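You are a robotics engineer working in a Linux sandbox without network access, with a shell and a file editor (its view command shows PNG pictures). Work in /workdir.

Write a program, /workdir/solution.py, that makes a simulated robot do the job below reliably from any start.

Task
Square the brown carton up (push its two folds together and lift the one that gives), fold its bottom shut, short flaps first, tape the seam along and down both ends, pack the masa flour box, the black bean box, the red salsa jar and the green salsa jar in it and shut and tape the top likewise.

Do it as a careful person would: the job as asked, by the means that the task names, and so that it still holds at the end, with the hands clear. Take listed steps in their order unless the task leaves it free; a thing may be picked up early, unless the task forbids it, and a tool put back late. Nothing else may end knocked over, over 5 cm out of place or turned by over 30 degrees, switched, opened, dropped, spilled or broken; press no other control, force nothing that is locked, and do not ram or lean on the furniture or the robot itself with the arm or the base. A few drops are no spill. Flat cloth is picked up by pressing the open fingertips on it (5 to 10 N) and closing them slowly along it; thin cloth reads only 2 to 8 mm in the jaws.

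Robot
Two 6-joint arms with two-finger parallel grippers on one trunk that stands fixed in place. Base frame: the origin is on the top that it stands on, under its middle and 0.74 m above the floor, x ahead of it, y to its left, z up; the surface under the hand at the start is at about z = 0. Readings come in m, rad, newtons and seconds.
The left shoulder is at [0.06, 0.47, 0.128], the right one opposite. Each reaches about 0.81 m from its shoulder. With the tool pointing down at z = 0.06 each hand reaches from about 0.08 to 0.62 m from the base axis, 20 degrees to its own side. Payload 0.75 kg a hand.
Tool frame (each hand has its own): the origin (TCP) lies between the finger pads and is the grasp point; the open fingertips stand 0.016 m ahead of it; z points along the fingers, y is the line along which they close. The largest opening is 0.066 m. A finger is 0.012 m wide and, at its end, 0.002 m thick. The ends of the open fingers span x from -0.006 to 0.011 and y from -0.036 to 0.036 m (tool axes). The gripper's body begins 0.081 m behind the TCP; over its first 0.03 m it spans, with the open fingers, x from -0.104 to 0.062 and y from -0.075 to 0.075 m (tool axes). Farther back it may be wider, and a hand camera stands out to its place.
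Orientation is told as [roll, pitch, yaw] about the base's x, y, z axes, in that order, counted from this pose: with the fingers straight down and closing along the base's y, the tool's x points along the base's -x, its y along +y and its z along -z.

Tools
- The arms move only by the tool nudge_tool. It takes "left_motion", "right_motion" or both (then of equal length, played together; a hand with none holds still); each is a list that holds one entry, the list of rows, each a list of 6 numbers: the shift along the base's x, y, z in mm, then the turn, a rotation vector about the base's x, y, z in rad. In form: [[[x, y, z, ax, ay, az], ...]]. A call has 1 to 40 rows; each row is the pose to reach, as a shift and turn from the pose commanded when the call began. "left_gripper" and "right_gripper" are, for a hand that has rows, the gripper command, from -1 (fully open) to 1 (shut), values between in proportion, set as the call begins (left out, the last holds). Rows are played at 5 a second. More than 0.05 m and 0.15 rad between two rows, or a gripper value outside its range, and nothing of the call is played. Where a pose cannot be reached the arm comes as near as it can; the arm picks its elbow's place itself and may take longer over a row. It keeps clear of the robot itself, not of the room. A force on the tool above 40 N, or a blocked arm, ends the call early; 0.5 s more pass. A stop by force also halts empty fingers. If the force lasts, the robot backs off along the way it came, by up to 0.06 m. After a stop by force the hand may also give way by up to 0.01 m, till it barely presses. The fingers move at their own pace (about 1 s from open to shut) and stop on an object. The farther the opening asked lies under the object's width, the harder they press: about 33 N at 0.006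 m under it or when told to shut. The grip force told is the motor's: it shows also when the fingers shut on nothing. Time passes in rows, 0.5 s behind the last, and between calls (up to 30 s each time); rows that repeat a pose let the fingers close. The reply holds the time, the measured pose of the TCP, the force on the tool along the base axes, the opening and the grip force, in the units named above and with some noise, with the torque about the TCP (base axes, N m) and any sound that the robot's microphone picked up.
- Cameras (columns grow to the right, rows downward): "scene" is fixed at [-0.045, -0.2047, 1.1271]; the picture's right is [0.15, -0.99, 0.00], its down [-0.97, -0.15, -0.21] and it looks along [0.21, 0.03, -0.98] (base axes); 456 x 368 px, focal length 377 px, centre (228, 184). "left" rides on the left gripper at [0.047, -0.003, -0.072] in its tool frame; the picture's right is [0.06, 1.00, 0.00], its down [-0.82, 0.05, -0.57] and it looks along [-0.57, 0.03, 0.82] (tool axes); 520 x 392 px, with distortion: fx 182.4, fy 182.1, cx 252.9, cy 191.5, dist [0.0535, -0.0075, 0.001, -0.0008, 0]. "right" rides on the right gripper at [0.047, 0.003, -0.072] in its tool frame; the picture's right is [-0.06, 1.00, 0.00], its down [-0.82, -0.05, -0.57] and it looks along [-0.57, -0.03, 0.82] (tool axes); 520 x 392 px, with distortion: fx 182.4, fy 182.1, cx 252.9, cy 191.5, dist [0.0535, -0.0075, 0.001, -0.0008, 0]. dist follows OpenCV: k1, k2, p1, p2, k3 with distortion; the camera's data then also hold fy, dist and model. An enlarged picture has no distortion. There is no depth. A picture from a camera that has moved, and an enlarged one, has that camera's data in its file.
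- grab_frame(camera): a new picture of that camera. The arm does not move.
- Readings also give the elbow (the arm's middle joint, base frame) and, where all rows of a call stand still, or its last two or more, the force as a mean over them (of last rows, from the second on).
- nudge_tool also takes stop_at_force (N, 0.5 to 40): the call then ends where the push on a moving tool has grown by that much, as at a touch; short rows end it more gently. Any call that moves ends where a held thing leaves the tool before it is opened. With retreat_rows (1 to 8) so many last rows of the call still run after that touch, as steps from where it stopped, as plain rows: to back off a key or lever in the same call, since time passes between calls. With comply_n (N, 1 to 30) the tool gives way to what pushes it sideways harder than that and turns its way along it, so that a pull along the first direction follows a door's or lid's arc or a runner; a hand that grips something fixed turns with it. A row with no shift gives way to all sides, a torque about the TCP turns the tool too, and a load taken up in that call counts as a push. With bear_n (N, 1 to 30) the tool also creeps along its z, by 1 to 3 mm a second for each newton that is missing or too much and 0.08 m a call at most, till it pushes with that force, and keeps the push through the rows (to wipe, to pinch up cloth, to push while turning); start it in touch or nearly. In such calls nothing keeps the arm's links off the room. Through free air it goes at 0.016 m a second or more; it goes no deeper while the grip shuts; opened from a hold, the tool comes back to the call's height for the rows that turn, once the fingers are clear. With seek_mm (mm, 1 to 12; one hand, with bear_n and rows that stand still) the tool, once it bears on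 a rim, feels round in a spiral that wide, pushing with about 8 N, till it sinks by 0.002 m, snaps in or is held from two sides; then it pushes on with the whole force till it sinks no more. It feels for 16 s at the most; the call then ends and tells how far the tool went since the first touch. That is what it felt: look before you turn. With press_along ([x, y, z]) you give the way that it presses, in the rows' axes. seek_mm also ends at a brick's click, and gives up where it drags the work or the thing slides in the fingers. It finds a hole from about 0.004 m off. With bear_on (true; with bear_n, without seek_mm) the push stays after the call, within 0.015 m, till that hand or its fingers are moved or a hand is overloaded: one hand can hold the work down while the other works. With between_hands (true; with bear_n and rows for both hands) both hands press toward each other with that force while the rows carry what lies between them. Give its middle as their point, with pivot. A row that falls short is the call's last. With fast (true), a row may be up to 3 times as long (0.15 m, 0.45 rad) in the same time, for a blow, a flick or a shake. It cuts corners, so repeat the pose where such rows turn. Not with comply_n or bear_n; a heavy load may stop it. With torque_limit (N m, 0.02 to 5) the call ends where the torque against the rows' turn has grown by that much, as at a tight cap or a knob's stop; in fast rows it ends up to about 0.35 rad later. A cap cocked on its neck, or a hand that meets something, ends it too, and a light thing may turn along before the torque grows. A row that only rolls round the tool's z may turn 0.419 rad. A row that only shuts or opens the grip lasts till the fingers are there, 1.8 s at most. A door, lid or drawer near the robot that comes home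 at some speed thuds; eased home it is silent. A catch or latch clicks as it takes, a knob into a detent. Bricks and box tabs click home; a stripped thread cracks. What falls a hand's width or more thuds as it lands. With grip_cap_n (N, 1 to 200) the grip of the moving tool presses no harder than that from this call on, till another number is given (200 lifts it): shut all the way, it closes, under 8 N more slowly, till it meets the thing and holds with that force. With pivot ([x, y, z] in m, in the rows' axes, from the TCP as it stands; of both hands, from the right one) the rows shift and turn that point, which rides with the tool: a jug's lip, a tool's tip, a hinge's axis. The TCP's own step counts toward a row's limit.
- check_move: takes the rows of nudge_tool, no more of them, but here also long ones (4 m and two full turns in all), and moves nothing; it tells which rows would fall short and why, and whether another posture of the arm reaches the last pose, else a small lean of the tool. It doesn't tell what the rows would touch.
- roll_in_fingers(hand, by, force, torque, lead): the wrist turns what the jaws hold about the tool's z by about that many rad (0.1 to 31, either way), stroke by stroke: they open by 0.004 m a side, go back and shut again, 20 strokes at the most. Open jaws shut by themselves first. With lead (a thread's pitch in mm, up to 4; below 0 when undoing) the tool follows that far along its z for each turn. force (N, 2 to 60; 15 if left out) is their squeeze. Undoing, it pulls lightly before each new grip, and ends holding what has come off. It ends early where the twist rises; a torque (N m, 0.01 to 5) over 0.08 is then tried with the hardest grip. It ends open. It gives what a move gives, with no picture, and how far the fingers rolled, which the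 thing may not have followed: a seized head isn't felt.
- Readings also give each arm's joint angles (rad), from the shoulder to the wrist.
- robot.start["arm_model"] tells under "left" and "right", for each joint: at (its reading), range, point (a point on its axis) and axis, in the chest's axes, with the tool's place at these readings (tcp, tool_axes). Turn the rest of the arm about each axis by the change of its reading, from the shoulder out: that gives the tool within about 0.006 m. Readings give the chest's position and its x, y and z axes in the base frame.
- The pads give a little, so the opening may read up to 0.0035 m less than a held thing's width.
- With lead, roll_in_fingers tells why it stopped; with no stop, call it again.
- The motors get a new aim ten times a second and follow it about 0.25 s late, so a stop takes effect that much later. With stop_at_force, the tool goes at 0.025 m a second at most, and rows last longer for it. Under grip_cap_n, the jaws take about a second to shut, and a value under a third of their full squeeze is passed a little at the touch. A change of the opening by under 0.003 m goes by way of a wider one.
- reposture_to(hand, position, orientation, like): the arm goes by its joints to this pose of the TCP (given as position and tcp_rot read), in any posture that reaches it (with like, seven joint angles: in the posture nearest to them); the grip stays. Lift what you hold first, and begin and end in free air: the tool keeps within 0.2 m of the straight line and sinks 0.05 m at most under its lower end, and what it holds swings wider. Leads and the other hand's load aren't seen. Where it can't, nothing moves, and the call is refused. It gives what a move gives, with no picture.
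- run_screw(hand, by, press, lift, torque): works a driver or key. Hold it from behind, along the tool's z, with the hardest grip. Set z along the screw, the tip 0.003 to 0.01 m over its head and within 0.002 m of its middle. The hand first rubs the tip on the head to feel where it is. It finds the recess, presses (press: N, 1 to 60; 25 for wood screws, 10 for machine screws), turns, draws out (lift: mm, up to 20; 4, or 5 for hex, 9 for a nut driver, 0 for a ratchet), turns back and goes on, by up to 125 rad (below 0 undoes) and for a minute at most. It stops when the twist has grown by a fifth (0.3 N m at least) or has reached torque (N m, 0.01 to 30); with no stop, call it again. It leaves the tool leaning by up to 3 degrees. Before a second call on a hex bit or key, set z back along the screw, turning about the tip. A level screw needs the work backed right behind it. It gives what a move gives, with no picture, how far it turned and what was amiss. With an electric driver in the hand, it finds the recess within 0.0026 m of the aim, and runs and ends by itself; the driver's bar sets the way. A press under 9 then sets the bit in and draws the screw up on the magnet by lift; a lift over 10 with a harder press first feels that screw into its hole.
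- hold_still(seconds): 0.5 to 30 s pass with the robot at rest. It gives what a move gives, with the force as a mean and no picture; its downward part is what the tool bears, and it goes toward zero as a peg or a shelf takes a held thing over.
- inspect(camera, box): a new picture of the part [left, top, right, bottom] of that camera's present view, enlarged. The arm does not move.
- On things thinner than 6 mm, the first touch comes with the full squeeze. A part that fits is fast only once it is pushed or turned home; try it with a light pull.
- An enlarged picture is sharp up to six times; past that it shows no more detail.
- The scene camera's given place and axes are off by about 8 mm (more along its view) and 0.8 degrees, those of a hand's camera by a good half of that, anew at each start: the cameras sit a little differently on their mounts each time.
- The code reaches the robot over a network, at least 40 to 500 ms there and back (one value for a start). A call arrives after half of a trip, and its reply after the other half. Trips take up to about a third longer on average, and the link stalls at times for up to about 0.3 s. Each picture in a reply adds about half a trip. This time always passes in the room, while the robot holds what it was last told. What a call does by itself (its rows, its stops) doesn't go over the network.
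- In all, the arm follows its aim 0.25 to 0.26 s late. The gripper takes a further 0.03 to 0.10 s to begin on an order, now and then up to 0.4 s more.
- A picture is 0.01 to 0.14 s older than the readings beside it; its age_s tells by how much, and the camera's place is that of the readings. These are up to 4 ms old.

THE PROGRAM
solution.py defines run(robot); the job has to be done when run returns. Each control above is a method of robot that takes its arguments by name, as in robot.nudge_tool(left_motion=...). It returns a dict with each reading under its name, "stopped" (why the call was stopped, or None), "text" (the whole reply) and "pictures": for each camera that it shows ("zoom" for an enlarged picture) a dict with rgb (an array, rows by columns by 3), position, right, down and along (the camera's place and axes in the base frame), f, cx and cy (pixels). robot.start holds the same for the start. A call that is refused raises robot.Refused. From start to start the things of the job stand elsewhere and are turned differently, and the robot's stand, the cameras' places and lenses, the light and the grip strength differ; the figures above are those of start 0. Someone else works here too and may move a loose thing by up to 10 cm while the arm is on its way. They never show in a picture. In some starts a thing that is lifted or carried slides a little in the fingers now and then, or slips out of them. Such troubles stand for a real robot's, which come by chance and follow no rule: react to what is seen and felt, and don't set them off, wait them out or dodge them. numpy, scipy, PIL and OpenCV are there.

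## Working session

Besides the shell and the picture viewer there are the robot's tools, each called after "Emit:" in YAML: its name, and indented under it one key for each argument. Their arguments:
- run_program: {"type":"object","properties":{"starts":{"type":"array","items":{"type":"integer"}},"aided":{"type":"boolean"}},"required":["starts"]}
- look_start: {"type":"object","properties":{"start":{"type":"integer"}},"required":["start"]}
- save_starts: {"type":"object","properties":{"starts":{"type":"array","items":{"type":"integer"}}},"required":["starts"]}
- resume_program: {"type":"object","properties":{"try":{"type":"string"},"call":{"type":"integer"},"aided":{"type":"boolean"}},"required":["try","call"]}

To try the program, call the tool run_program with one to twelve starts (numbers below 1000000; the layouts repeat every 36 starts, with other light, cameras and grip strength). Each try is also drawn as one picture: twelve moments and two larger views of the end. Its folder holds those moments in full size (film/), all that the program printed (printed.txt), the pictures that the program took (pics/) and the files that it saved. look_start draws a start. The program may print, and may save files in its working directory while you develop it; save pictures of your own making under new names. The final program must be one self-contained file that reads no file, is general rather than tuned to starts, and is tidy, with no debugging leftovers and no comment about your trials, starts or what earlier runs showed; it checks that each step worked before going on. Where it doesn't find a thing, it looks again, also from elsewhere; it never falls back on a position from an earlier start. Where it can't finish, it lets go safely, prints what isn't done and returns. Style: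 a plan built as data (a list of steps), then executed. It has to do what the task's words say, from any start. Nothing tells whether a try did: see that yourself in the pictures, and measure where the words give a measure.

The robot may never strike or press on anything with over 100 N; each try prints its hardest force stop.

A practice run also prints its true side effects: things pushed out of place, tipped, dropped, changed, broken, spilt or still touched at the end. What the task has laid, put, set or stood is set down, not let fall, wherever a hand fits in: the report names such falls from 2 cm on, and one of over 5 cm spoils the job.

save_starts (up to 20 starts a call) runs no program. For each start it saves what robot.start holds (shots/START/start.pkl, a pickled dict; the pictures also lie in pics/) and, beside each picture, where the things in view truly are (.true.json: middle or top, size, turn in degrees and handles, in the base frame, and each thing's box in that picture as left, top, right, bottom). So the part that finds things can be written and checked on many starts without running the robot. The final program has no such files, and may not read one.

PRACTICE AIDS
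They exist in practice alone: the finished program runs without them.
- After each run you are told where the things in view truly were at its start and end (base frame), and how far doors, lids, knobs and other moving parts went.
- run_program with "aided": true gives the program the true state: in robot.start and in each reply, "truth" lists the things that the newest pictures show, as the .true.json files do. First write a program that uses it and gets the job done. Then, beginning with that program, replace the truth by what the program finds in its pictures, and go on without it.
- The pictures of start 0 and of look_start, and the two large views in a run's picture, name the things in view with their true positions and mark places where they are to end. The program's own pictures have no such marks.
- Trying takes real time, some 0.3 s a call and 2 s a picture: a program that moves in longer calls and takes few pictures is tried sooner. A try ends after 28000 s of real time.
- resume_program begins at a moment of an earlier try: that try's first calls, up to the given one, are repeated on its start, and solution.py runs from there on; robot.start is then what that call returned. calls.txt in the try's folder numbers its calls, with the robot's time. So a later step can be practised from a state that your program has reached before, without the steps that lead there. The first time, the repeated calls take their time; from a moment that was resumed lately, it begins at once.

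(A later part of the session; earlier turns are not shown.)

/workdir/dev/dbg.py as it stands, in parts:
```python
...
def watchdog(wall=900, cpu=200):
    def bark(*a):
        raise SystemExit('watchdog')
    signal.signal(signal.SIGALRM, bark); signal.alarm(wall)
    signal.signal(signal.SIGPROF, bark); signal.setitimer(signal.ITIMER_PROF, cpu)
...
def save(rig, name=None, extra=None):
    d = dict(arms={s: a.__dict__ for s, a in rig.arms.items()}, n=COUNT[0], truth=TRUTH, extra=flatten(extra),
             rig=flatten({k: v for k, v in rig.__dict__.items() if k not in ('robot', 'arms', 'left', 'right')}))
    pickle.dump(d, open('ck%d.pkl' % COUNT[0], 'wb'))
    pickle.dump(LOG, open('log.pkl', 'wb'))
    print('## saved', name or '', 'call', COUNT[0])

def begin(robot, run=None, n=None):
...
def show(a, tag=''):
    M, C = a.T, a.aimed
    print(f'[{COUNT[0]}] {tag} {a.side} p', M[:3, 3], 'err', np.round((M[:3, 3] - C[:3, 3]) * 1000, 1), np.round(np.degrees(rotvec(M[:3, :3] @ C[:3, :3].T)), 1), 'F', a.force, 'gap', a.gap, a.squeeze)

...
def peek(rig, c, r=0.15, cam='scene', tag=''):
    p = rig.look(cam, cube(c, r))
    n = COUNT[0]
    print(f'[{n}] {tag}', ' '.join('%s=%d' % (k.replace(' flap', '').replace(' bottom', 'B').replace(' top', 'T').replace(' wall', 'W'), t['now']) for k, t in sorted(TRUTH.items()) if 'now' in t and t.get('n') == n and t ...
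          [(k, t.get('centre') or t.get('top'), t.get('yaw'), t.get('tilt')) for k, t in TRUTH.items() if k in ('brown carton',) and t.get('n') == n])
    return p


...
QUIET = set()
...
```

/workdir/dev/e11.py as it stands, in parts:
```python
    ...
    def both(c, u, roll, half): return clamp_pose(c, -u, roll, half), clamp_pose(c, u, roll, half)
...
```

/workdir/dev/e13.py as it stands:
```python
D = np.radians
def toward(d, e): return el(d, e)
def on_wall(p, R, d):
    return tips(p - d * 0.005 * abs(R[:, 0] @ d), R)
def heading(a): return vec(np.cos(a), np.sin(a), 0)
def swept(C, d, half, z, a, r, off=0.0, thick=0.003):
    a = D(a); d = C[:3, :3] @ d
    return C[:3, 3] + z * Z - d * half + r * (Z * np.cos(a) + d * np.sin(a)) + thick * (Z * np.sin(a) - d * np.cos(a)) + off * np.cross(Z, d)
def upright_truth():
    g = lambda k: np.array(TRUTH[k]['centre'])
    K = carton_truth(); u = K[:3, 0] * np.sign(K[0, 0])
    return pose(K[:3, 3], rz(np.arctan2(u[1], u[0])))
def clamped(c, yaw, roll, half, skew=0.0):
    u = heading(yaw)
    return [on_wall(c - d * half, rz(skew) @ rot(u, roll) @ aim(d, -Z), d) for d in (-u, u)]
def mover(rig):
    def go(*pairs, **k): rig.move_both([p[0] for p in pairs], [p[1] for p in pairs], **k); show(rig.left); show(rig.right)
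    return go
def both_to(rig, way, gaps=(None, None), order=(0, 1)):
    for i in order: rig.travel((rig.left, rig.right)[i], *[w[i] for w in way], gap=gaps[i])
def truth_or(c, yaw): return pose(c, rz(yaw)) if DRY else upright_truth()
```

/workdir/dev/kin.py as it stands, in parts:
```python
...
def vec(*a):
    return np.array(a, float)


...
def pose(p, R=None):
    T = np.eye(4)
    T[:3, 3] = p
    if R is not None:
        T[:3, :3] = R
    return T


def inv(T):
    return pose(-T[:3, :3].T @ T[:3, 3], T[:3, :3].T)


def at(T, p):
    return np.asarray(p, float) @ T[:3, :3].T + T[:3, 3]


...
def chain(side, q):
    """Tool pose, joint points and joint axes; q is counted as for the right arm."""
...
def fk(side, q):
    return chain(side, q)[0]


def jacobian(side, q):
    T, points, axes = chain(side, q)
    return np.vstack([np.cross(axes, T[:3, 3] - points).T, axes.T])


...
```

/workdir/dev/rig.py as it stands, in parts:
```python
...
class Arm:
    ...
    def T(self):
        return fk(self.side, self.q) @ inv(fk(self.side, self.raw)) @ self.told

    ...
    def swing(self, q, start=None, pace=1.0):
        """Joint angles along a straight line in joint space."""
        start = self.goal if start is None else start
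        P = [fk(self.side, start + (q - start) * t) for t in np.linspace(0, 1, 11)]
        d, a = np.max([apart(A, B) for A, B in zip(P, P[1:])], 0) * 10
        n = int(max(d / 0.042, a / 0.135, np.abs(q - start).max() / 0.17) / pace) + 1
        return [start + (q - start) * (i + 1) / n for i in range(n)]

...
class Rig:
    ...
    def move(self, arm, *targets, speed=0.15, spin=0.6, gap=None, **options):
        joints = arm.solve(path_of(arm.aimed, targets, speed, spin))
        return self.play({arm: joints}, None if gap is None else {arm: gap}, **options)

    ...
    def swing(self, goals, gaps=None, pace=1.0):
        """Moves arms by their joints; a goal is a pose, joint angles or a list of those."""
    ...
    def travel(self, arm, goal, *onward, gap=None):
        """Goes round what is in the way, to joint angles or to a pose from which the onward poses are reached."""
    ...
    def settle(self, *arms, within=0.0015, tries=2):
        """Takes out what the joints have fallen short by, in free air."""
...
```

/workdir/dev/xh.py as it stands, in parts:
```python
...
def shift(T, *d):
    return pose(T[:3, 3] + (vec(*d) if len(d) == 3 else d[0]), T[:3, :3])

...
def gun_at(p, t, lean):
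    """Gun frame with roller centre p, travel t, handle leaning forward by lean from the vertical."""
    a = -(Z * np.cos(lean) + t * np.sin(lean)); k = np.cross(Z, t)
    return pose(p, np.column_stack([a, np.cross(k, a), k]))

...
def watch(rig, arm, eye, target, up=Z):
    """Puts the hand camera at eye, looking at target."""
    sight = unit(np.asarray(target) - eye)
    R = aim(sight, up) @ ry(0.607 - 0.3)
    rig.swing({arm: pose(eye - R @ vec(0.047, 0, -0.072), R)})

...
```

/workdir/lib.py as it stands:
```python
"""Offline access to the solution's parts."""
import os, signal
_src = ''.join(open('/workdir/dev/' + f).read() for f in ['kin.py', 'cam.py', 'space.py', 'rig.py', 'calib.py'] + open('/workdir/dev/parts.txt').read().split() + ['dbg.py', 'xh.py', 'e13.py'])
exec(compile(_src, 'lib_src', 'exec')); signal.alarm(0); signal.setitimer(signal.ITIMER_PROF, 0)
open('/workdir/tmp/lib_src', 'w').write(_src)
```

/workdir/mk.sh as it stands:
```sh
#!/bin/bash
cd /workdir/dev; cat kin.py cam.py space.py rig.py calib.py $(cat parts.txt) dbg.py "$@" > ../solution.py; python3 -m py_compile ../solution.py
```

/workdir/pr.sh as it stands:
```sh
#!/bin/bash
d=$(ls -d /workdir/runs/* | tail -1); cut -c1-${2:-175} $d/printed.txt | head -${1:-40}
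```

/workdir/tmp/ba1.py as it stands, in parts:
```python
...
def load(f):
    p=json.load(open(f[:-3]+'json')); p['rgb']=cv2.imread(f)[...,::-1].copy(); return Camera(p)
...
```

Emit:
resume_program:
  try: "038_start0"
  call: 226
  aided: true

```text
start 0: the program ran to its end; ended at 475 s after 18 calls; force stops 0; side effects: kit gun is still touched; picture: runs/039_start0/film.png
truly, at the start (base frame, m): masa flour box middle [0.235, 0.176, 0.038], turned 149.0 degrees; brown carton inside top [0.012, -0.191, 0.079], turned -89.0 degrees; black bean box middle [0.312, -0.132, 0.033], turned 86.0 degrees; red salsa jar middle [0.41, 0.084, 0.036], turned 130.0 degrees; green salsa jar middle [0.223, -0.033, 0.036], turned 179.0 degrees; red tape gun middle [0.328, -0.435, 0.029], turned -87.0 degrees; brown carton back top flap middle [0.147, -0.339, 0.011], turned to 0.0 degrees (shut 90.0, open 0.0); brown carton back wall middle [0.058, -0.34, 0.011], turned to 178.0 degrees (shut 90.0, open 0.0); brown carton front top flap middle [0.145, -0.189, 0.002], turned to 0.0 degrees (shut 90.0, open 0.0); brown carton left top flap middle [0.141, -0.159, 0.008], turned to 0.0 degrees (shut 90.0, open 0.0); brown carton back bottom flap middle [-0.031, -0.341, 0.011], turned to 0.0 degrees (shut 90.0, open 0.0); carton leaflet middle [0.603, -0.216, 0.133], turned -76.0 degrees; brown carton left wall middle [0.056, -0.16, 0.008], turned to 2.0 degrees (shut 90.0, open 0.0)
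truly, at the end (base frame, m): brown carton middle [0.222, 0.082, 0.127], turned -164.0 degrees; masa flour box middle [0.387, 0.669, 0.038], turned 178.0 degrees; brown carton inside top [0.243, 0.008, 0.171], turned -164.0 degrees; black bean box middle [0.423, 0.371, 0.033], turned -179.0 degrees; red salsa jar middle [0.423, 0.58, 0.036], turned -166.0 degrees; green salsa jar middle [0.437, 0.475, 0.036], turned -109.0 degrees; red tape gun middle [0.296, 0.019, 0.332], turned -178.0 degrees; brown carton front bottom flap middle [0.232, 0.045, 0.177], turned to 89.6 degrees (shut 90.0, open 0.0); brown carton right bottom flap middle [0.177, -0.011, 0.173], turned to 89.7 degrees (shut 90.0, open 0.0); brown carton left bottom flap middle [0.309, 0.027, 0.173], turned to 89.7 degrees (shut 90.0, open 0.0); brown carton back bottom flap middle [0.254, -0.029, 0.178], turned to 89.5 degrees (shut 90.0, open 0.0); brown carton right wall middle [0.141, -0.022, 0.127], turned to 89.9 degrees (shut 90.0, open 0.0); brown carton back wall middle [0.265, -0.066, 0.127], turned to 90.1 degrees (shut 90.0, open 0.0); brown carton right top flap middle [0.141, -0.022, 0.042], turned to 0.1 degrees (shut 90.0, open 0.0); brown carton back top flap middle [0.265, -0.065, 0.038], turned to 0.6 degrees (shut 90.0, open 0.0)
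truly, parts that move: brown carton back top flap turns from 90 (shut) to 0 (open) degrees: 0 at the start, 0 to 0.7 on the way, 0.6 at the end; brown carton back wall turns from 90 (shut) to 0 (open) degrees: 178 at the start, 90 to 178 on the way, 90.1 at the end; brown carton front top flap turns from 90 (shut) to 0 (open) degrees: 0 at the start, 0 to 0 on the way, 0 at the end; brown carton left top flap turns from 90 (shut) to 0 (open) degrees: 0 at the start, 0 to 0.2 on the way, 0.2 at the end; brown carton back bottom flap turns from 90 (shut) to 0 (open) degrees: 0 at the start, 0 to 89.6 on the way, 89.5 at the end; brown carton left wall turns from 90 (shut) to 0 (open) degrees: 2 at the start, 2 to 89.9 on the way, 89.9 at the end; brown carton right bottom flap turns from 90 (shut) to 0 (open) degrees: 89.4 at the start, 89.4 to 90 on the way, 89.7 at the end; brown carton front bottom flap turns from 90 (shut) to 0 (open) degrees: 85.3 at the start, 85.3 to 90.3 on the way, 89.6 at the end
[228]  backB=89 backT=0 backW=90 frontB=89 leftB=89 leftT=0 leftW=89 rightB=89 rightW=89 [('brown carton', [0.222, 0.082, 0.127], -164.0, 90)]
[230]  right p [0.274  0.0139 0.3726] err [ 0.1 -2.1 13.9] [ 1.1 -0.1 -0.3] F [7.8 7.1 1.6] gap 0.0219 33.3
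   roller [-0.0041  0.0013  0.0696]
[231]  backB=89 backT=0 backW=90 frontB=89 leftB=89 rightB=89 rightT=0 rightW=89 [('brown carton', [0.222, 0.082, 0.127], -164.0, 90)]
[232]  right p [0.2458 0.0046 0.3725] err [ 0.6 -2.9 13.9] [ 1.4  0.  -0.3] F [7.2 7.7 1.9] gap 0.0219 32.7
   roller [-0.034   0.0014  0.0696]
[233]  backB=89 backT=0 backW=90 frontB=89 leftB=89 rightB=89 rightT=0 rightW=89 [('brown carton', [0.222, 0.082, 0.126], -164.0, 90)]
[234]  right p [0.2453 0.0055 0.3773] err [ 0.2 -1.9  4.6] [ 0.2 -0.2 -0.3] F [ 0.2  0.1 -9.2] gap 0.0219 33.2
   roller [-0.0347 -0.0012  0.0745]
[235]  backB=89 backT=0 backW=90 frontB=89 leftB=89 rightB=89 rightT=0 rightW=89 [('brown carton', [0.222, 0.082, 0.127], -164.0, 90)]
[236]  right p [0.2367 0.0035 0.391 ] err [ 1.2 -1.1  3.4] [ 0.1 -0.  -0.2] F [ 1.7 -0.2 -9.2] gap 0.0219 33.0
   roller [-0.0441 -0.001   0.0884]
[237]  backB=89 backT=0 backW=90 frontB=89 leftB=89 rightB=89 rightT=0 rightW=89 [('brown carton', [0.222, 0.082, 0.127], -164.0, 90)]
[238]  right p [0.2919 0.0208 0.3661] err [ 0.8 -0.4  1.9] [ 0.  -0.2  0.1] F [-8.  -6.8 -6.3] gap 0.0219 32.7
   roller [-0.0439 -0.0007  0.0866]
[239]  backB=89 backT=0 backW=90 frontB=89 leftB=89 rightB=89 rightT=0 rightW=89 [('brown carton', [0.222, 0.082, 0.127], -164.0, 90)]
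[240]  right p [0.3163 0.0281 0.356 ] err [ 1.1 -0.3  0.6] [ 0.  -0.5 -0.2] F [-8.8 -8.3 -7.8] gap 0.0219 33.0
   roller [-0.043  -0.0005  0.0946]
[241]  backB=89 backT=0 backW=90 frontB=89 leftB=89 rightB=89 rightT=0 rightW=89 [('brown carton', [0.222, 0.082, 0.127], -164.0, 90)]
   !! 242 ['heard: snap']
[242]  right p [0.302  0.0228 0.3747] err [ 1.2 -1.2  4.3] [ 0.1 -0.5 -0.1] F [ 9.1  8.4 -3.6] gap 0.0219 33.3
   roller [-0.058  -0.0015  0.1133]
[243]  backB=89 backT=0 backW=90 frontB=89 leftB=89 rightB=89 rightT=0 rightW=89 [('brown carton', [0.222, 0.082, 0.127], -164.0, 90)]
[244]  backB=89 backT=0 backW=90 frontB=89 leftB=89 rightB=89 rightT=0 rightW=89 [('brown carton', [0.222, 0.082, 0.127], -164.0, 90)]
```

```bash
cd /workdir; ./mont.py last zoom,left 3 560 -9:
```

```text
/workdir/runs/039_start0 9
```

View /workdir/tmp/m.png

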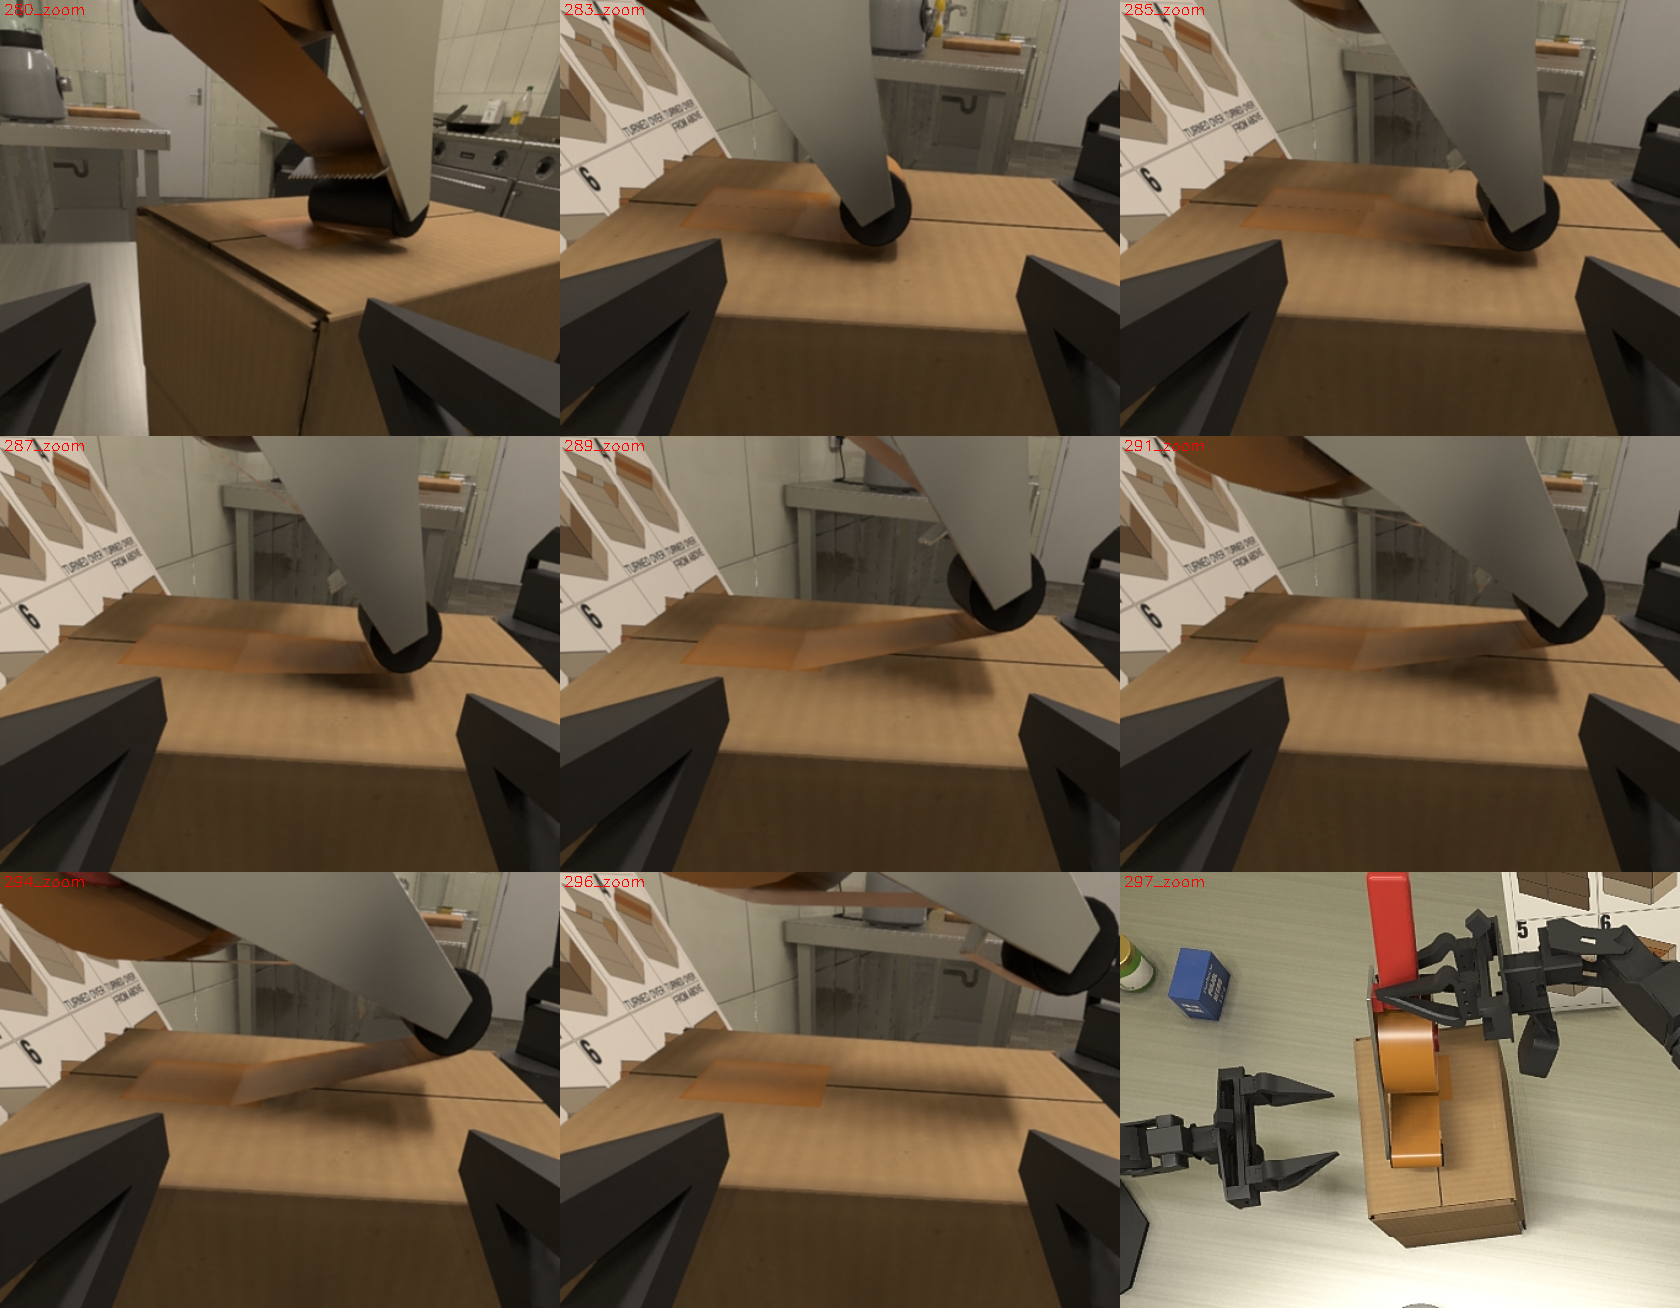

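```bash
cd /workdir/dev; python3 - <<'E'
s=open('xh.py').read()
s=s.replace("    rig.swing({arm: pose(eye - R @ vec(0.047, 0, -0.072), R)})","    rig.travel(arm, pose(eye - R @ vec(0.047, 0, -0.072), R))")
open('xh.py','w').write(s)
s=open('dbg.py').read()
s=s.replace("'%s=%d' %","'%s=%.0f' %").replace("t['now'] != 0)","abs(t['now']) > 1.5)")
open('dbg.py','w').write(s)
E
cat > e21.py <<'E'
def run(robot):
    watchdog(600)
    rig, (C, H) = begin(robot, 37, 207)
    QUIET.update(['carton', 'red tape gun', 'carton leaflet'])
    L, R = rig.left, rig.right; f, s = C[:3, 0], C[:3, 1]; spot = C[:3, 3]
    rig.boxes['carton'] = (C, vec(0.108, 0.078, 0.055))
    R.burden = vec(-0.06, 0, 0, 0.45)
    rig.move(L, shift(L.aimed, -0.010 * Z), speed=0.05); show(L)
    g = lambda x, z, lean: gun_at(at(C, vec(x, 0, z)), -f, D(lean)) @ H
    def go(*w, speed=0.04):
        rig.move(R, *[g(*p) for p in w], speed=speed, spin=0.4); show(R); print('   roller', at(inv(C), (R.T @ inv(H))[:3, 3]))
    pk = lambda: peek(rig, spot + 0.05 * Z, 0.17)
    go((0.14, 0.07, -5), (0.135, 0.012, -15), speed=0.1); rig.settle(R)
    go((0.102, 0.012, -15)); pk(); show(L)
    go((0.104, 0.045, -10)); pk()
    go((0.104, 0.052, -5), (0.095, 0.047, -3), (0.06, 0.044, 0)); pk()
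    go((0.025, 0.044, 0)); pk()
    save(rig, extra=(C, H))
    rig.move(L, shift(L.aimed, 0.04 * Z)); pk()
    rig.move(L, shift(L.aimed, 0.04 * Z + 0.14 * s)); pk()
    def pl(x=0.0): peek(rig, at(C, vec(x, 0, 0.06)), 0.06, 'left')
    watch(rig, L, at(C, vec(0.19, 0.16, 0.10)), at(C, vec(0.09, 0, 0.05))); pl(0.09)
    watch(rig, L, at(C, vec(0.0, 0.2, 0.08)), at(C, vec(0.0, 0, 0.06))); pl()
    save(rig, extra=(C, H))
    go((-0.035, 0.044, 0)); pl()
    go((-0.045, 0.085, 0)); pl()
E
../mk.sh xh.py e13.py e19.py e21.py; ../dry.py
```

```text
 
dry run OK, calls 229
```

Emit:
resume_program:
  try: "037_start0"
  call: 207
  aided: true

```text
start 0: the program crashed; ended at 465 s after 23 calls; force stops 3, the hardest at 62 N; side effects: kit carton right top is still touched; kit gun is still touched; kit carton left is still touched; kit carton front bottom is still touched; picture: runs/040_start0/film.png
truly, at the start (base frame, m): masa flour box middle [0.235, 0.176, 0.038], turned 149.0 degrees; brown carton inside top [0.012, -0.191, 0.079], turned -89.0 degrees; black bean box middle [0.312, -0.132, 0.033], turned 86.0 degrees; red salsa jar middle [0.41, 0.084, 0.036], turned 130.0 degrees; green salsa jar middle [0.223, -0.033, 0.036], turned 179.0 degrees; red tape gun middle [0.328, -0.435, 0.029], turned -87.0 degrees; brown carton back top flap middle [0.147, -0.339, 0.011], turned to 0.0 degrees (shut 90.0, open 0.0); brown carton back wall middle [0.058, -0.34, 0.011], turned to 178.0 degrees (shut 90.0, open 0.0); brown carton front top flap middle [0.145, -0.189, 0.002], turned to 0.0 degrees (shut 90.0, open 0.0); brown carton left top flap middle [0.141, -0.159, 0.008], turned to 0.0 degrees (shut 90.0, open 0.0); brown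 carton back bottom flap middle [-0.031, -0.341, 0.011], turned to 0.0 degrees (shut 90.0, open 0.0); carton leaflet middle [0.603, -0.216, 0.133], turned -76.0 degrees; brown carton left wall middle [0.056, -0.16, 0.008], turned to 2.0 degrees (shut 90.0, open 0.0)
truly, at the end (base frame, m): brown carton middle [0.101, 0.131, 0.127], turned -148.0 degrees; masa flour box middle [0.387, 0.669, 0.038], turned 178.0 degrees; brown carton inside top [0.141, 0.066, 0.171], turned -148.0 degrees; black bean box middle [0.423, 0.371, 0.033], turned -179.0 degrees; red salsa jar middle [0.423, 0.58, 0.036], turned -166.0 degrees; green salsa jar middle [0.437, 0.475, 0.036], turned -109.0 degrees; red tape gun middle [0.319, 0.023, 0.302], turned 68.0 degrees; brown carton left bottom flap middle [0.201, 0.103, 0.175], turned to 87.8 degrees (shut 90.0, open 0.0); brown carton left wall middle [0.233, 0.124, 0.127], turned to 91.0 degrees (shut 90.0, open 0.0); brown carton back bottom flap middle [0.169, 0.027, 0.202], turned to 48.9 degrees (shut 90.0, open 0.0); brown carton front bottom flap middle [0.118, 0.104, 0.197], turned to 58.9 degrees (shut 90.0, open 0.0); brown carton back wall middle [0.184, 0.003, 0.127], turned to 89.0 degrees (shut 90.0, open 0.0); brown carton right bottom flap middle [0.084, 0.031, 0.174], turned to 88.3 degrees (shut 90.0, open 0.0); brown carton back top flap middle [0.184, 0.003, 0.038], turned to 0.5 degrees (shut 90.0, open 0.0); brown carton right wall middle [0.052, 0.01, 0.127], turned to 91.0 degrees (shut 90.0, open 0.0); brown carton right top flap middle [0.054, 0.012, 0.042], turned to 3.8 degrees (shut 90.0, open 0.0)
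truly, parts that move: brown carton back top flap turns from 90 (shut) to 0 (open) degrees: 0 at the start, -0.1 to 0.7 on the way, 0.5 at the end; brown carton back wall turns from 90 (shut) to 0 (open) degrees: 178 at the start, 88.3 to 178 on the way, 89 at the end; brown carton front top flap turns from 90 (shut) to 0 (open) degrees: 0 at the start, 0 to 0 on the way, 0 at the end; brown carton left top flap turns from 90 (shut) to 0 (open) degrees: 0 at the start, 0 to 0 on the way, 0 at the end; brown carton back bottom flap turns from 90 (shut) to 0 (open) degrees: 0 at the start, 0 to 85.1 on the way, 48.9 at the end; brown carton left wall turns from 90 (shut) to 0 (open) degrees: 2 at the start, 2 to 91.7 on the way, 91 at the end; brown carton right bottom flap turns from 90 (shut) to 0 (open) degrees: 89.4 at the start, 87 to 90 on the way, 88.3 at the end; brown carton front bottom flap turns from 90 (shut) to 0 (open) degrees: 85.3 at the start, 50.6 to 90.3 on the way, 58.9 at the end
.0219 32.7
   roller [ 0.1139 -0.0074  0.0447]
[215]  backB=85 backW=90 frontB=90 leftB=90 leftW=90 rightB=90 rightW=90 [('brown carton', [0.223, 0.076, 0.126], -164.0, 90)]
   !! 216 ['heard: rip']
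[216]  right p [0.3585 0.0233 0.3511] err [ 22.3 -11.2   4.5] [ 0.6 -2.3 -3.1] F [17.5  9.8 -1.7] gap 0.024 32.9
   roller [ 0.0853 -0.0155  0.0471]
[217]  backB=85 backW=90 frontB=90 leftB=90 leftW=90 rightB=90 rightW=90 [('brown carton', [0.221, 0.075, 0.129], -164.0, 90)]
[218]  right p [0.3304 0.0124 0.3514] err [ 27.7 -12.1   4.7] [ 0.5 -3.2 -3.8] F [18.8 10.4 -1.4] gap 0.0259 33.0
   roller [ 0.0578 -0.0187  0.047 ]
[219]  backB=85 backW=90 frontB=90 leftB=90 leftW=90 rightB=90 rightW=90 [('brown carton', [0.217, 0.074, 0.131], -164.0, 90)]
## saved  call 219
   !! 220 ['heard: rip']
[221]  backB=65 backW=90 frontB=68 leftB=88 leftW=90 rightB=88 rightW=90 [('brown carton', [0.197, 0.071, 0.127], -163.0, 90)]
[223]  backB=56 backW=90 frontB=53 leftB=87 leftW=90 rightB=87 rightT=4 rightW=90 [('brown carton', [0.12, 0.145, 0.12], -164.0, 72)]
   !! 224 ['heard: snap']
[225]  backB=50 backW=90 frontB=51 leftB=87 leftW=90 rightB=87 rightW=90 [('brown carton', [0.1, 0.14, 0.127], -146.0, 90)]
   !! 226 ['stopped in row 11 (left hand): the force on the tool passed its limit at 62 N (the readings are from after the stop); the commanded pose is now the measured one']
   !! 228 ['stopped in row 2 (left hand): the force on the tool passed its limit at 60 N (the readings are from after the stop); the commanded pose is now the measured one']
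   !! 230 ['stopped in row 2 (left hand): the force on the tool passed its limit at 62 N (the readings are from after the stop); the commanded pose is now the measured one']
Traceback (most recent call last):
  File "solution.py", line 983, in run
    watch(rig, L, at(C, vec(0.0, 0.2, 0.08)), at(C, vec(0.0, 0, 0.06))); pl()
    ~~~~~^^^^^^^^^^^^^^^^^^^^^^^^^^^^^^^^^^^^^^^^^^^^^^^^^^^^^^^^^^^^^^
  File "solution.py", line 849, in watch
    rig.travel(arm, pose(eye - R @ vec(0.047, 0, -0.072), R))
    ~~~~~~~~~~^^^^^^^^^^^^^^^^^^^^^^^^^^^^^^^^^^^^^^^^^^^^^^^
  File "solution.py", line 465, in travel
    raise Trouble('the %s arm was stopped on its way' % arm.side)
<run_path>.Trouble: the left arm was stopped on its way
```

```bash
cd /workdir; ./mont.py last zoom,left 3 520 -6:; ./pr.sh 8
```

```text
/workdir/runs/040_start0 6
[208]  left p [ 0.1863 -0.0159  0.1952] err [-0.2 -0.1 24.8] [-2.9 -0.7 -0.1] F [ 1.4 -6.4 16.8] gap 0.0649 0.1
[209]  right p [0.4497 0.0687 0.2967] err [-0.8  0.1 -2.2] [-0.2 -0.1  0.1] F [-0.3  0.3 -0.3] gap 0.0218 33.0
   roller [ 0.1343 -0.0003  0.0097]
   !! 212 ['heard: rip']
[212]  right p [0.4285 0.0537 0.3028] err [ 9.6 -5.5  3.8] [ 0.3 -1.8 -1.4] F [19.4 13.8 -3.3] gap 0.0219 33.0
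   roller [ 0.1148 -0.0066  0.0133]
[213]  backB=85 backW=90 frontB=90 leftB=90 leftW=90 rightB=90 rightW=90 [('brown carton', [0.223, 0.076, 0.126], -164.0, 90)]
[213]  left p [ 0.1862 -0.0158  0.1952] err [-0.3 -0.1 24.8] [-3.  -0.7 -0.1] F [ 2.9 -5.7 16.2] gap 0.065 0.1
```

View /workdir/tmp/m.png

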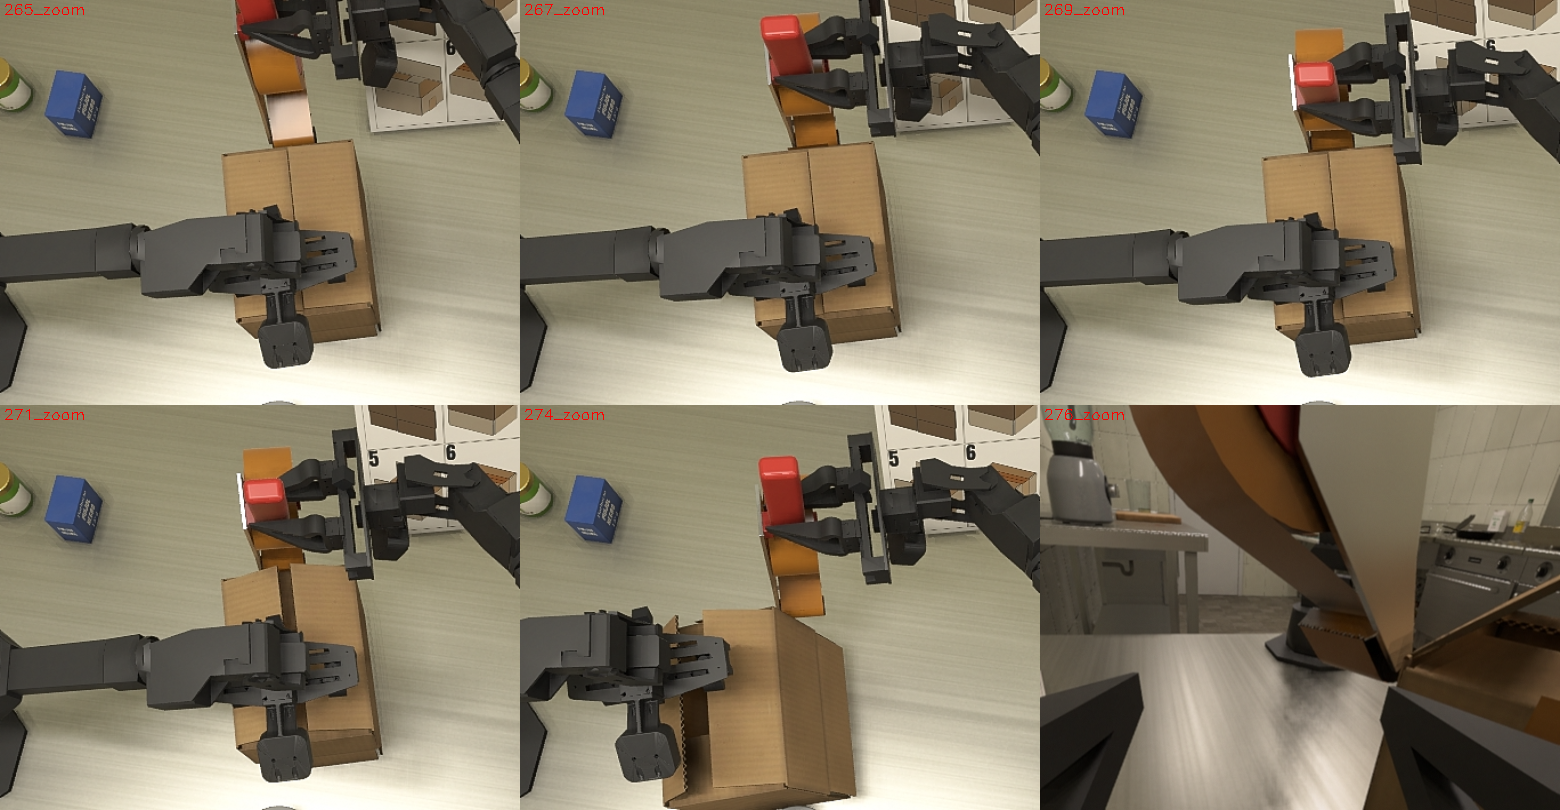

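```bash
cd /workdir
ls runs/*/id.pkl; cat > tmp/k2.py <<'E'
from lib import *
import glob
A=[];B=[]
for f in glob.glob('runs/*/id.pkl'):
    d=pickle.load(open(f,'rb'))
    for i in range(0,len(d),4):
        for k in (0,1):
            a,b=d[i+k],d[i+2+k]
            J=jacobian(a[0],a[3])
            A.append(a[3]-b[3]); B.append(J.T@(np.r_[a[4],a[5]]-np.r_[b[4],b[5]]))
A=np.array(A);B=np.array(B)
for j in range(6):
    k=(A[:,j]@B[:,j])/(A[:,j]@A[:,j]); print(j,k,np.std(B[:,j]-k*A[:,j]),np.std(B[:,j]),np.abs(A[:,j]).mean())
E
python3 tmp/k2.py
```

```text
runs/031_start1/id.pkl
runs/031_start2/id.pkl
runs/031_start3/id.pkl
0 14.200673279414117 1.087272552684612 1.1204263149907348 0.013322916666666663
1 56.16211422827568 1.760748803139544 1.966191560525154 0.013541666666666665
2 154.8806919862447 1.7046107765480463 3.250961411312014 0.01786458333333335
3 3.688222082936928 0.7795671332200745 0.7820496396512755 0.010416666666666678
4 -4.401746063844647 2.2282358563454125 2.2271699575216037 0.008270833333333347
5 9.718800761001436 0.1215729028477258 0.16682725021379177 0.009864583333333338
```

```bash
cd /workdir; cat > tmp/k2.py <<'E'
from lib import *
import glob
f=heading(D(16.5))
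def lever(side,q,p,F):
    T,P,Ax=chain(side,q); return np.cross(Ax,at(T,p)-P)@F
for run in ('037','038','040'):
    log=pickle.load(open(glob.glob('runs/%s*/log.pkl'%run)[0],'rb'))
    for i,e in enumerate(log):
        for side,(goal,q,lean,_,F) in e.items():
            err=fk(side,q)[:3,3]-fk(side,goal)[:3,3]
            if np.linalg.norm(err)<0.009: continue
            p=vec(0,0,0.017) if run=='037' or side=='left' else vec(-0.175,0,0)
            d=Z if err[2]>0.008 else f
            lv=lever(side,q,p,d)
            print(run,i,side[0],np.round(err*1000),'dq',np.round((q-goal)*1000),'lever',np.round(lv,2),'ratio',np.round((q-goal)*1000/np.where(abs(lv)>0.08,lv,np.nan)),F)
E
python3 tmp/k2.py
```

```text
037 8 l [-0.  0. 11.] dq [ -1. -23.   0.   2.  -3.  -2.] lever [ 0.   -0.49 -0.31  0.   -0.01  0.  ] ratio [nan 46. -1. nan nan nan] [ 3.2 -9.2  9.1]
037 12 r [ 2.  1. 11.] dq [ -4. -12.  -5.  24.   9.  -1.] lever [ 0.   -0.45 -0.35  0.15  0.11  0.  ] ratio [ nan  27.  15. 159.  81.  nan] [0.8 1.9 9.9]
037 17 l [ 5. -0. 10.] dq [  9. -11. -13.   1.   2.   1.] lever [ 0.   -0.49 -0.41 -0.01 -0.11 -0.  ] ratio [ nan  22.  32.  nan -18.  nan] [-0.1  2.9 12.3]
037 21 l [ 0. -0. 18.] dq [ -1. -30. -10.   3.  -1.   0.] lever [ 0.   -0.5  -0.3   0.03 -0.01 -0.  ] ratio [nan 61. 32. nan nan nan] [ 1.6 -9.4 12.4]
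037 25 r [ -7. -16. -12.] dq [-21. -72. 144.   2.   1. -71.] lever [-0.31  0.23 -0.01  0.01 -0.22 -0.  ] ratio [  69. -306.   nan   nan   -5.   nan] [-12.1  -6.5  -8.5]
038 0 l [-0. -0. 23.] dq [ -1. -35. -17.   2.   4.   2.] lever [ 0.   -0.5  -0.31  0.03 -0.01  0.  ] ratio [nan 70. 54. nan nan nan] [ 1.5 -6.9 15.3]
038 6 r [ 1. -4. 13.] dq [ -6. -13. -14.   3.   0.  19.] lever [ 0.   -0.54 -0.39  0.18  0.01 -0.  ] ratio [nan 24. 35. 16. nan nan] [10.3  8.9  0.8]
038 7 r [ 1. -2. 11.] dq [ -4.  -9. -14.   6.  -1.  13.] lever [ 0.   -0.52 -0.39  0.17  0.03 -0.  ] ratio [nan 17. 36. 37. nan nan] [9.3 8.8 0.5]
040 0 l [-0. -0. 25.] dq [ -1. -40. -17.   2.   4.   2.] lever [ 0.   -0.5  -0.31  0.03 -0.01 -0.  ] ratio [nan 79. 55. nan nan nan] [ 1.4 -6.4 16.8]
040 4 r [ 9. -5.  4.] dq [-15.  -3.  -9.  -6.  -9. -20.] lever [-0.39  0.   -0.18 -0.05 -0.2  -0.17] ratio [ 39.  nan  53.  nan  46. 116.] [19.4 13.8 -3.3]
040 5 r [10. -5.  1.] dq [-16.   5. -17. -13.  -2.  -0.] lever [-0.39  0.04 -0.15 -0.07 -0.2  -0.17] ratio [ 39.  nan 107.  nan  12.   0.] [  3.2   0.9 -10.3]
040 6 r [ 22. -11.   5.] dq [-39.  -4. -11.  -4. -15. -28.] lever [-0.39  0.04 -0.19 -0.05 -0.2  -0.17] ratio [102.  nan  56.  nan  76. 158.] [17.5  9.8 -1.7]
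040 7 r [ 28. -12.   5.] dq [-50.  -4. -15. -12. -18. -35.] lever [-0.38  0.04 -0.2  -0.05 -0.19 -0.17] ratio [132.  nan  75.  nan  91. 203.] [18.8 10.4 -1.4]
```

```bash
cd /workdir/dev; cat > e22.py <<'E'
def run(robot):
    watchdog(600)
    rig, (C, H) = begin(robot, 38, 226)
    QUIET.update(['carton', 'red tape gun', 'carton leaflet'])
    L, R = rig.left, rig.right; f, s = C[:3, 0], C[:3, 1]; spot = C[:3, 3]
    g = lambda x, z, lean: gun_at(at(C, vec(x, 0.003, z)), -f, D(lean)) @ H
    def go(*w, speed=0.04):
        rig.move(R, *[g(*p) for p in w], speed=speed, spin=0.4); show(R); print('   roller', at(inv(C), (R.T @ inv(H))[:3, 3]))
    def pk(x=0.0): peek(rig, at(C, vec(x, 0, 0.06)), 0.065, 'left')
    rig.swing({L: shift(L.aimed, 0.04 * s - 0.09 * f - 0.025 * Z)})
    go((0.025, 0.038, 0)); pk()
    go((0.0, 0.038, 0)); pk()
    go((0.0, 0.044, 0), (-0.025, 0.044, 0)); pk()
    go((-0.025, 0.05, 0), (-0.05, 0.05, 0)); pk()
    go((-0.05, 0.056, 0), (-0.075, 0.056, 0)); pk()
    go((-0.08, 0.085, 0)); pk()
E
../mk.sh xh.py e13.py e19.py e22.py; ../dry.py
```

```text
 
dry run OK, calls 239
```

Emit:
resume_program:
  try: "038_start0"
  call: 226
  aided: true

```text
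start 0: the program ran to its end; ended at 469 s after 13 calls; force stops 0; side effects: kit gun is still touched; picture: runs/041_start0/film.png
truly, at the start (base frame, m): masa flour box middle [0.235, 0.176, 0.038], turned 149.0 degrees; brown carton inside top [0.012, -0.191, 0.079], turned -89.0 degrees; black bean box middle [0.312, -0.132, 0.033], turned 86.0 degrees; red salsa jar middle [0.41, 0.084, 0.036], turned 130.0 degrees; green salsa jar middle [0.223, -0.033, 0.036], turned 179.0 degrees; red tape gun middle [0.328, -0.435, 0.029], turned -87.0 degrees; brown carton back top flap middle [0.147, -0.339, 0.011], turned to 0.0 degrees (shut 90.0, open 0.0); brown carton back wall middle [0.058, -0.34, 0.011], turned to 178.0 degrees (shut 90.0, open 0.0); brown carton front top flap middle [0.145, -0.189, 0.002], turned to 0.0 degrees (shut 90.0, open 0.0); brown carton left top flap middle [0.141, -0.159, 0.008], turned to 0.0 degrees (shut 90.0, open 0.0); brown carton back bottom flap middle [-0.031, -0.341, 0.011], turned to 0.0 degrees (shut 90.0, open 0.0); carton leaflet middle [0.603, -0.216, 0.133], turned -76.0 degrees; brown carton left wall middle [0.056, -0.16, 0.008], turned to 2.0 degrees (shut 90.0, open 0.0)
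truly, at the end (base frame, m): brown carton middle [0.222, 0.08, 0.127], turned -164.0 degrees; masa flour box middle [0.387, 0.669, 0.038], turned 178.0 degrees; brown carton inside top [0.244, 0.007, 0.171], turned -164.0 degrees; black bean box middle [0.423, 0.371, 0.033], turned -179.0 degrees; red salsa jar middle [0.423, 0.58, 0.036], turned -166.0 degrees; green salsa jar middle [0.437, 0.475, 0.036], turned -109.0 degrees; red tape gun middle [0.217, -0.002, 0.353], turned 112.0 degrees; brown carton front bottom flap middle [0.233, 0.044, 0.177], turned to 89.6 degrees (shut 90.0, open 0.0); brown carton front top flap middle [0.222, 0.08, 0.038], turned to -0.2 degrees (shut 90.0, open 0.0); brown carton right bottom flap middle [0.178, -0.013, 0.173], turned to 89.7 degrees (shut 90.0, open 0.0); brown carton left bottom flap middle [0.31, 0.026, 0.173], turned to 89.7 degrees (shut 90.0, open 0.0); brown carton right wall middle [0.141, -0.024, 0.127], turned to 89.9 degrees (shut 90.0, open 0.0); brown carton back bottom flap middle [0.255, -0.031, 0.178], turned to 89.5 degrees (shut 90.0, open 0.0); brown carton left wall middle [0.346, 0.037, 0.127], turned to 89.9 degrees (shut 90.0, open 0.0); brown carton right top flap middle [0.141, -0.024, 0.042], turned to 0.1 degrees (shut 90.0, open 0.0); brown carton back wall middle [0.265, -0.067, 0.127], turned to 90.1 degrees (shut 90.0, open 0.0)
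truly, parts that move: brown carton back top flap turns from 90 (shut) to 0 (open) degrees: 0 at the start, 0 to 0.6 on the way, 0.6 at the end; brown carton back wall turns from 90 (shut) to 0 (open) degrees: 178 at the start, 90.1 to 178 on the way, 90.1 at the end; brown carton front top flap turns from 90 (shut) to 0 (open) degrees: 0 at the start, -0.2 to 1.3 on the way, -0.2 at the end; brown carton left top flap turns from 90 (shut) to 0 (open) degrees: 0 at the start, 0 to 0.2 on the way, 0.2 at the end; brown carton back bottom flap turns from 90 (shut) to 0 (open) degrees: 0 at the start, 0 to 89.6 on the way, 89.5 at the end; brown carton left wall turns from 90 (shut) to 0 (open) degrees: 2 at the start, 2 to 89.9 on the way, 89.9 at the end; brown carton front bottom flap turns from 90 (shut) to 0 (open) degrees: 89.7 at the start, 89.6 to 90.3 on the way, 89.6 at the end; brown carton left bottom flap turns from 90 (shut) to 0 (open) degrees: 89.7 at the start, 89.7 to 90 on the way, 89.7 at the end
[228]  right p [0.3045 0.0234 0.3706] err [ 2.7 -4.  30. ] [ 3.5  0.7 -0.6] F [ 2.1  0.6 12.8] gap 0.0219 33.0
   roller [0.0276 0.0097 0.0678]
[229]  backB=90 backW=90 frontB=90 leftB=90 leftW=90 rightB=90 rightW=90 [('brown carton', [0.222, 0.082, 0.126], -164.0, 90)]
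[230]  right p [0.2774 0.0154 0.3709] err [-0.4 -4.9 30.3] [ 3.1 -0.  -0.5] F [6.4 5.8 7.7] gap 0.0218 33.3
   roller [0.001  0.0079 0.0677]
[231]  backB=90 backW=90 frontB=90 leftB=90 leftW=90 rightB=90 rightW=90 [('brown carton', [0.222, 0.081, 0.126], -164.0, 90)]
[232]  right p [0.2537 0.0093 0.371 ] err [-0.2 -3.9 24.4] [ 2.5  0.1 -0.4] F [7.4 6.9 5.6] gap 0.0218 32.8
   roller [-0.0243  0.0071  0.0679]
[233]  backB=90 backW=90 frontB=90 leftB=90 leftW=90 rightB=90 rightW=90 [('brown carton', [0.222, 0.08, 0.126], -164.0, 90)]
[234]  right p [0.2309 0.0024 0.3708] err [ 1.  -3.6 18.2] [ 2.1  0.1 -0.5] F [6.3 6.6 2.9] gap 0.0218 32.7
   roller [-0.0485  0.0059  0.0678]
[235]  backB=90 backW=90 frontB=90 leftB=90 leftW=90 rightB=90 rightW=90 [('brown carton', [0.222, 0.08, 0.126], -164.0, 90)]
   !! 236 ['heard: snap']
[236]  right p [ 0.207  -0.0031  0.3716] err [ 1.1 -2.1 13. ] [ 1.3 -0.  -0.2] F [6.9 6.6 1.7] gap 0.0218 33.0
   roller [-0.0734  0.0048  0.0687]
[237]  backB=90 backW=90 frontB=90 leftB=90 leftW=90 rightB=90 rightW=90 [('brown carton', [0.222, 0.08, 0.127], -164.0, 90)]
[238]  right p [ 0.2025 -0.0038  0.3914] err [ 1.4 -1.3  3.8] [ 0.1  0.1 -0.1] F [ 0.8  0.6 -9.8] gap 0.0218 32.4
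   roller [-0.0794  0.0017  0.0888]
[239]  backB=90 backW=90 frontB=90 leftB=90 leftW=90 rightB=90 rightW=90 [('brown carton', [0.222, 0.08, 0.127], -164.0, 90)]
```

```bash
cd /workdir; ./mont.py last zoom,left 3 560 -6:; ./pr.sh 8
```

```text
/workdir/runs/041_start0 6
[228]  right p [0.3045 0.0234 0.3706] err [ 2.7 -4.  30. ] [ 3.5  0.7 -0.6] F [ 2.1  0.6 12.8] gap 0.0219 33.0
   roller [0.0276 0.0097 0.0678]
[229]  backB=90 backW=90 frontB=90 leftB=90 leftW=90 rightB=90 rightW=90 [('brown carton', [0.222, 0.082, 0.126], -164.0, 90)]
[230]  right p [0.2774 0.0154 0.3709] err [-0.4 -4.9 30.3] [ 3.1 -0.  -0.5] F [6.4 5.8 7.7] gap 0.0218 33.3
   roller [0.001  0.0079 0.0677]
[231]  backB=90 backW=90 frontB=90 leftB=90 leftW=90 rightB=90 rightW=90 [('brown carton', [0.222, 0.081, 0.126], -164.0, 90)]
[232]  right p [0.2537 0.0093 0.371 ] err [-0.2 -3.9 24.4] [ 2.5  0.1 -0.4] F [7.4 6.9 5.6] gap 0.0218 32.8
   roller [-0.0243  0.0071  0.0679]
```

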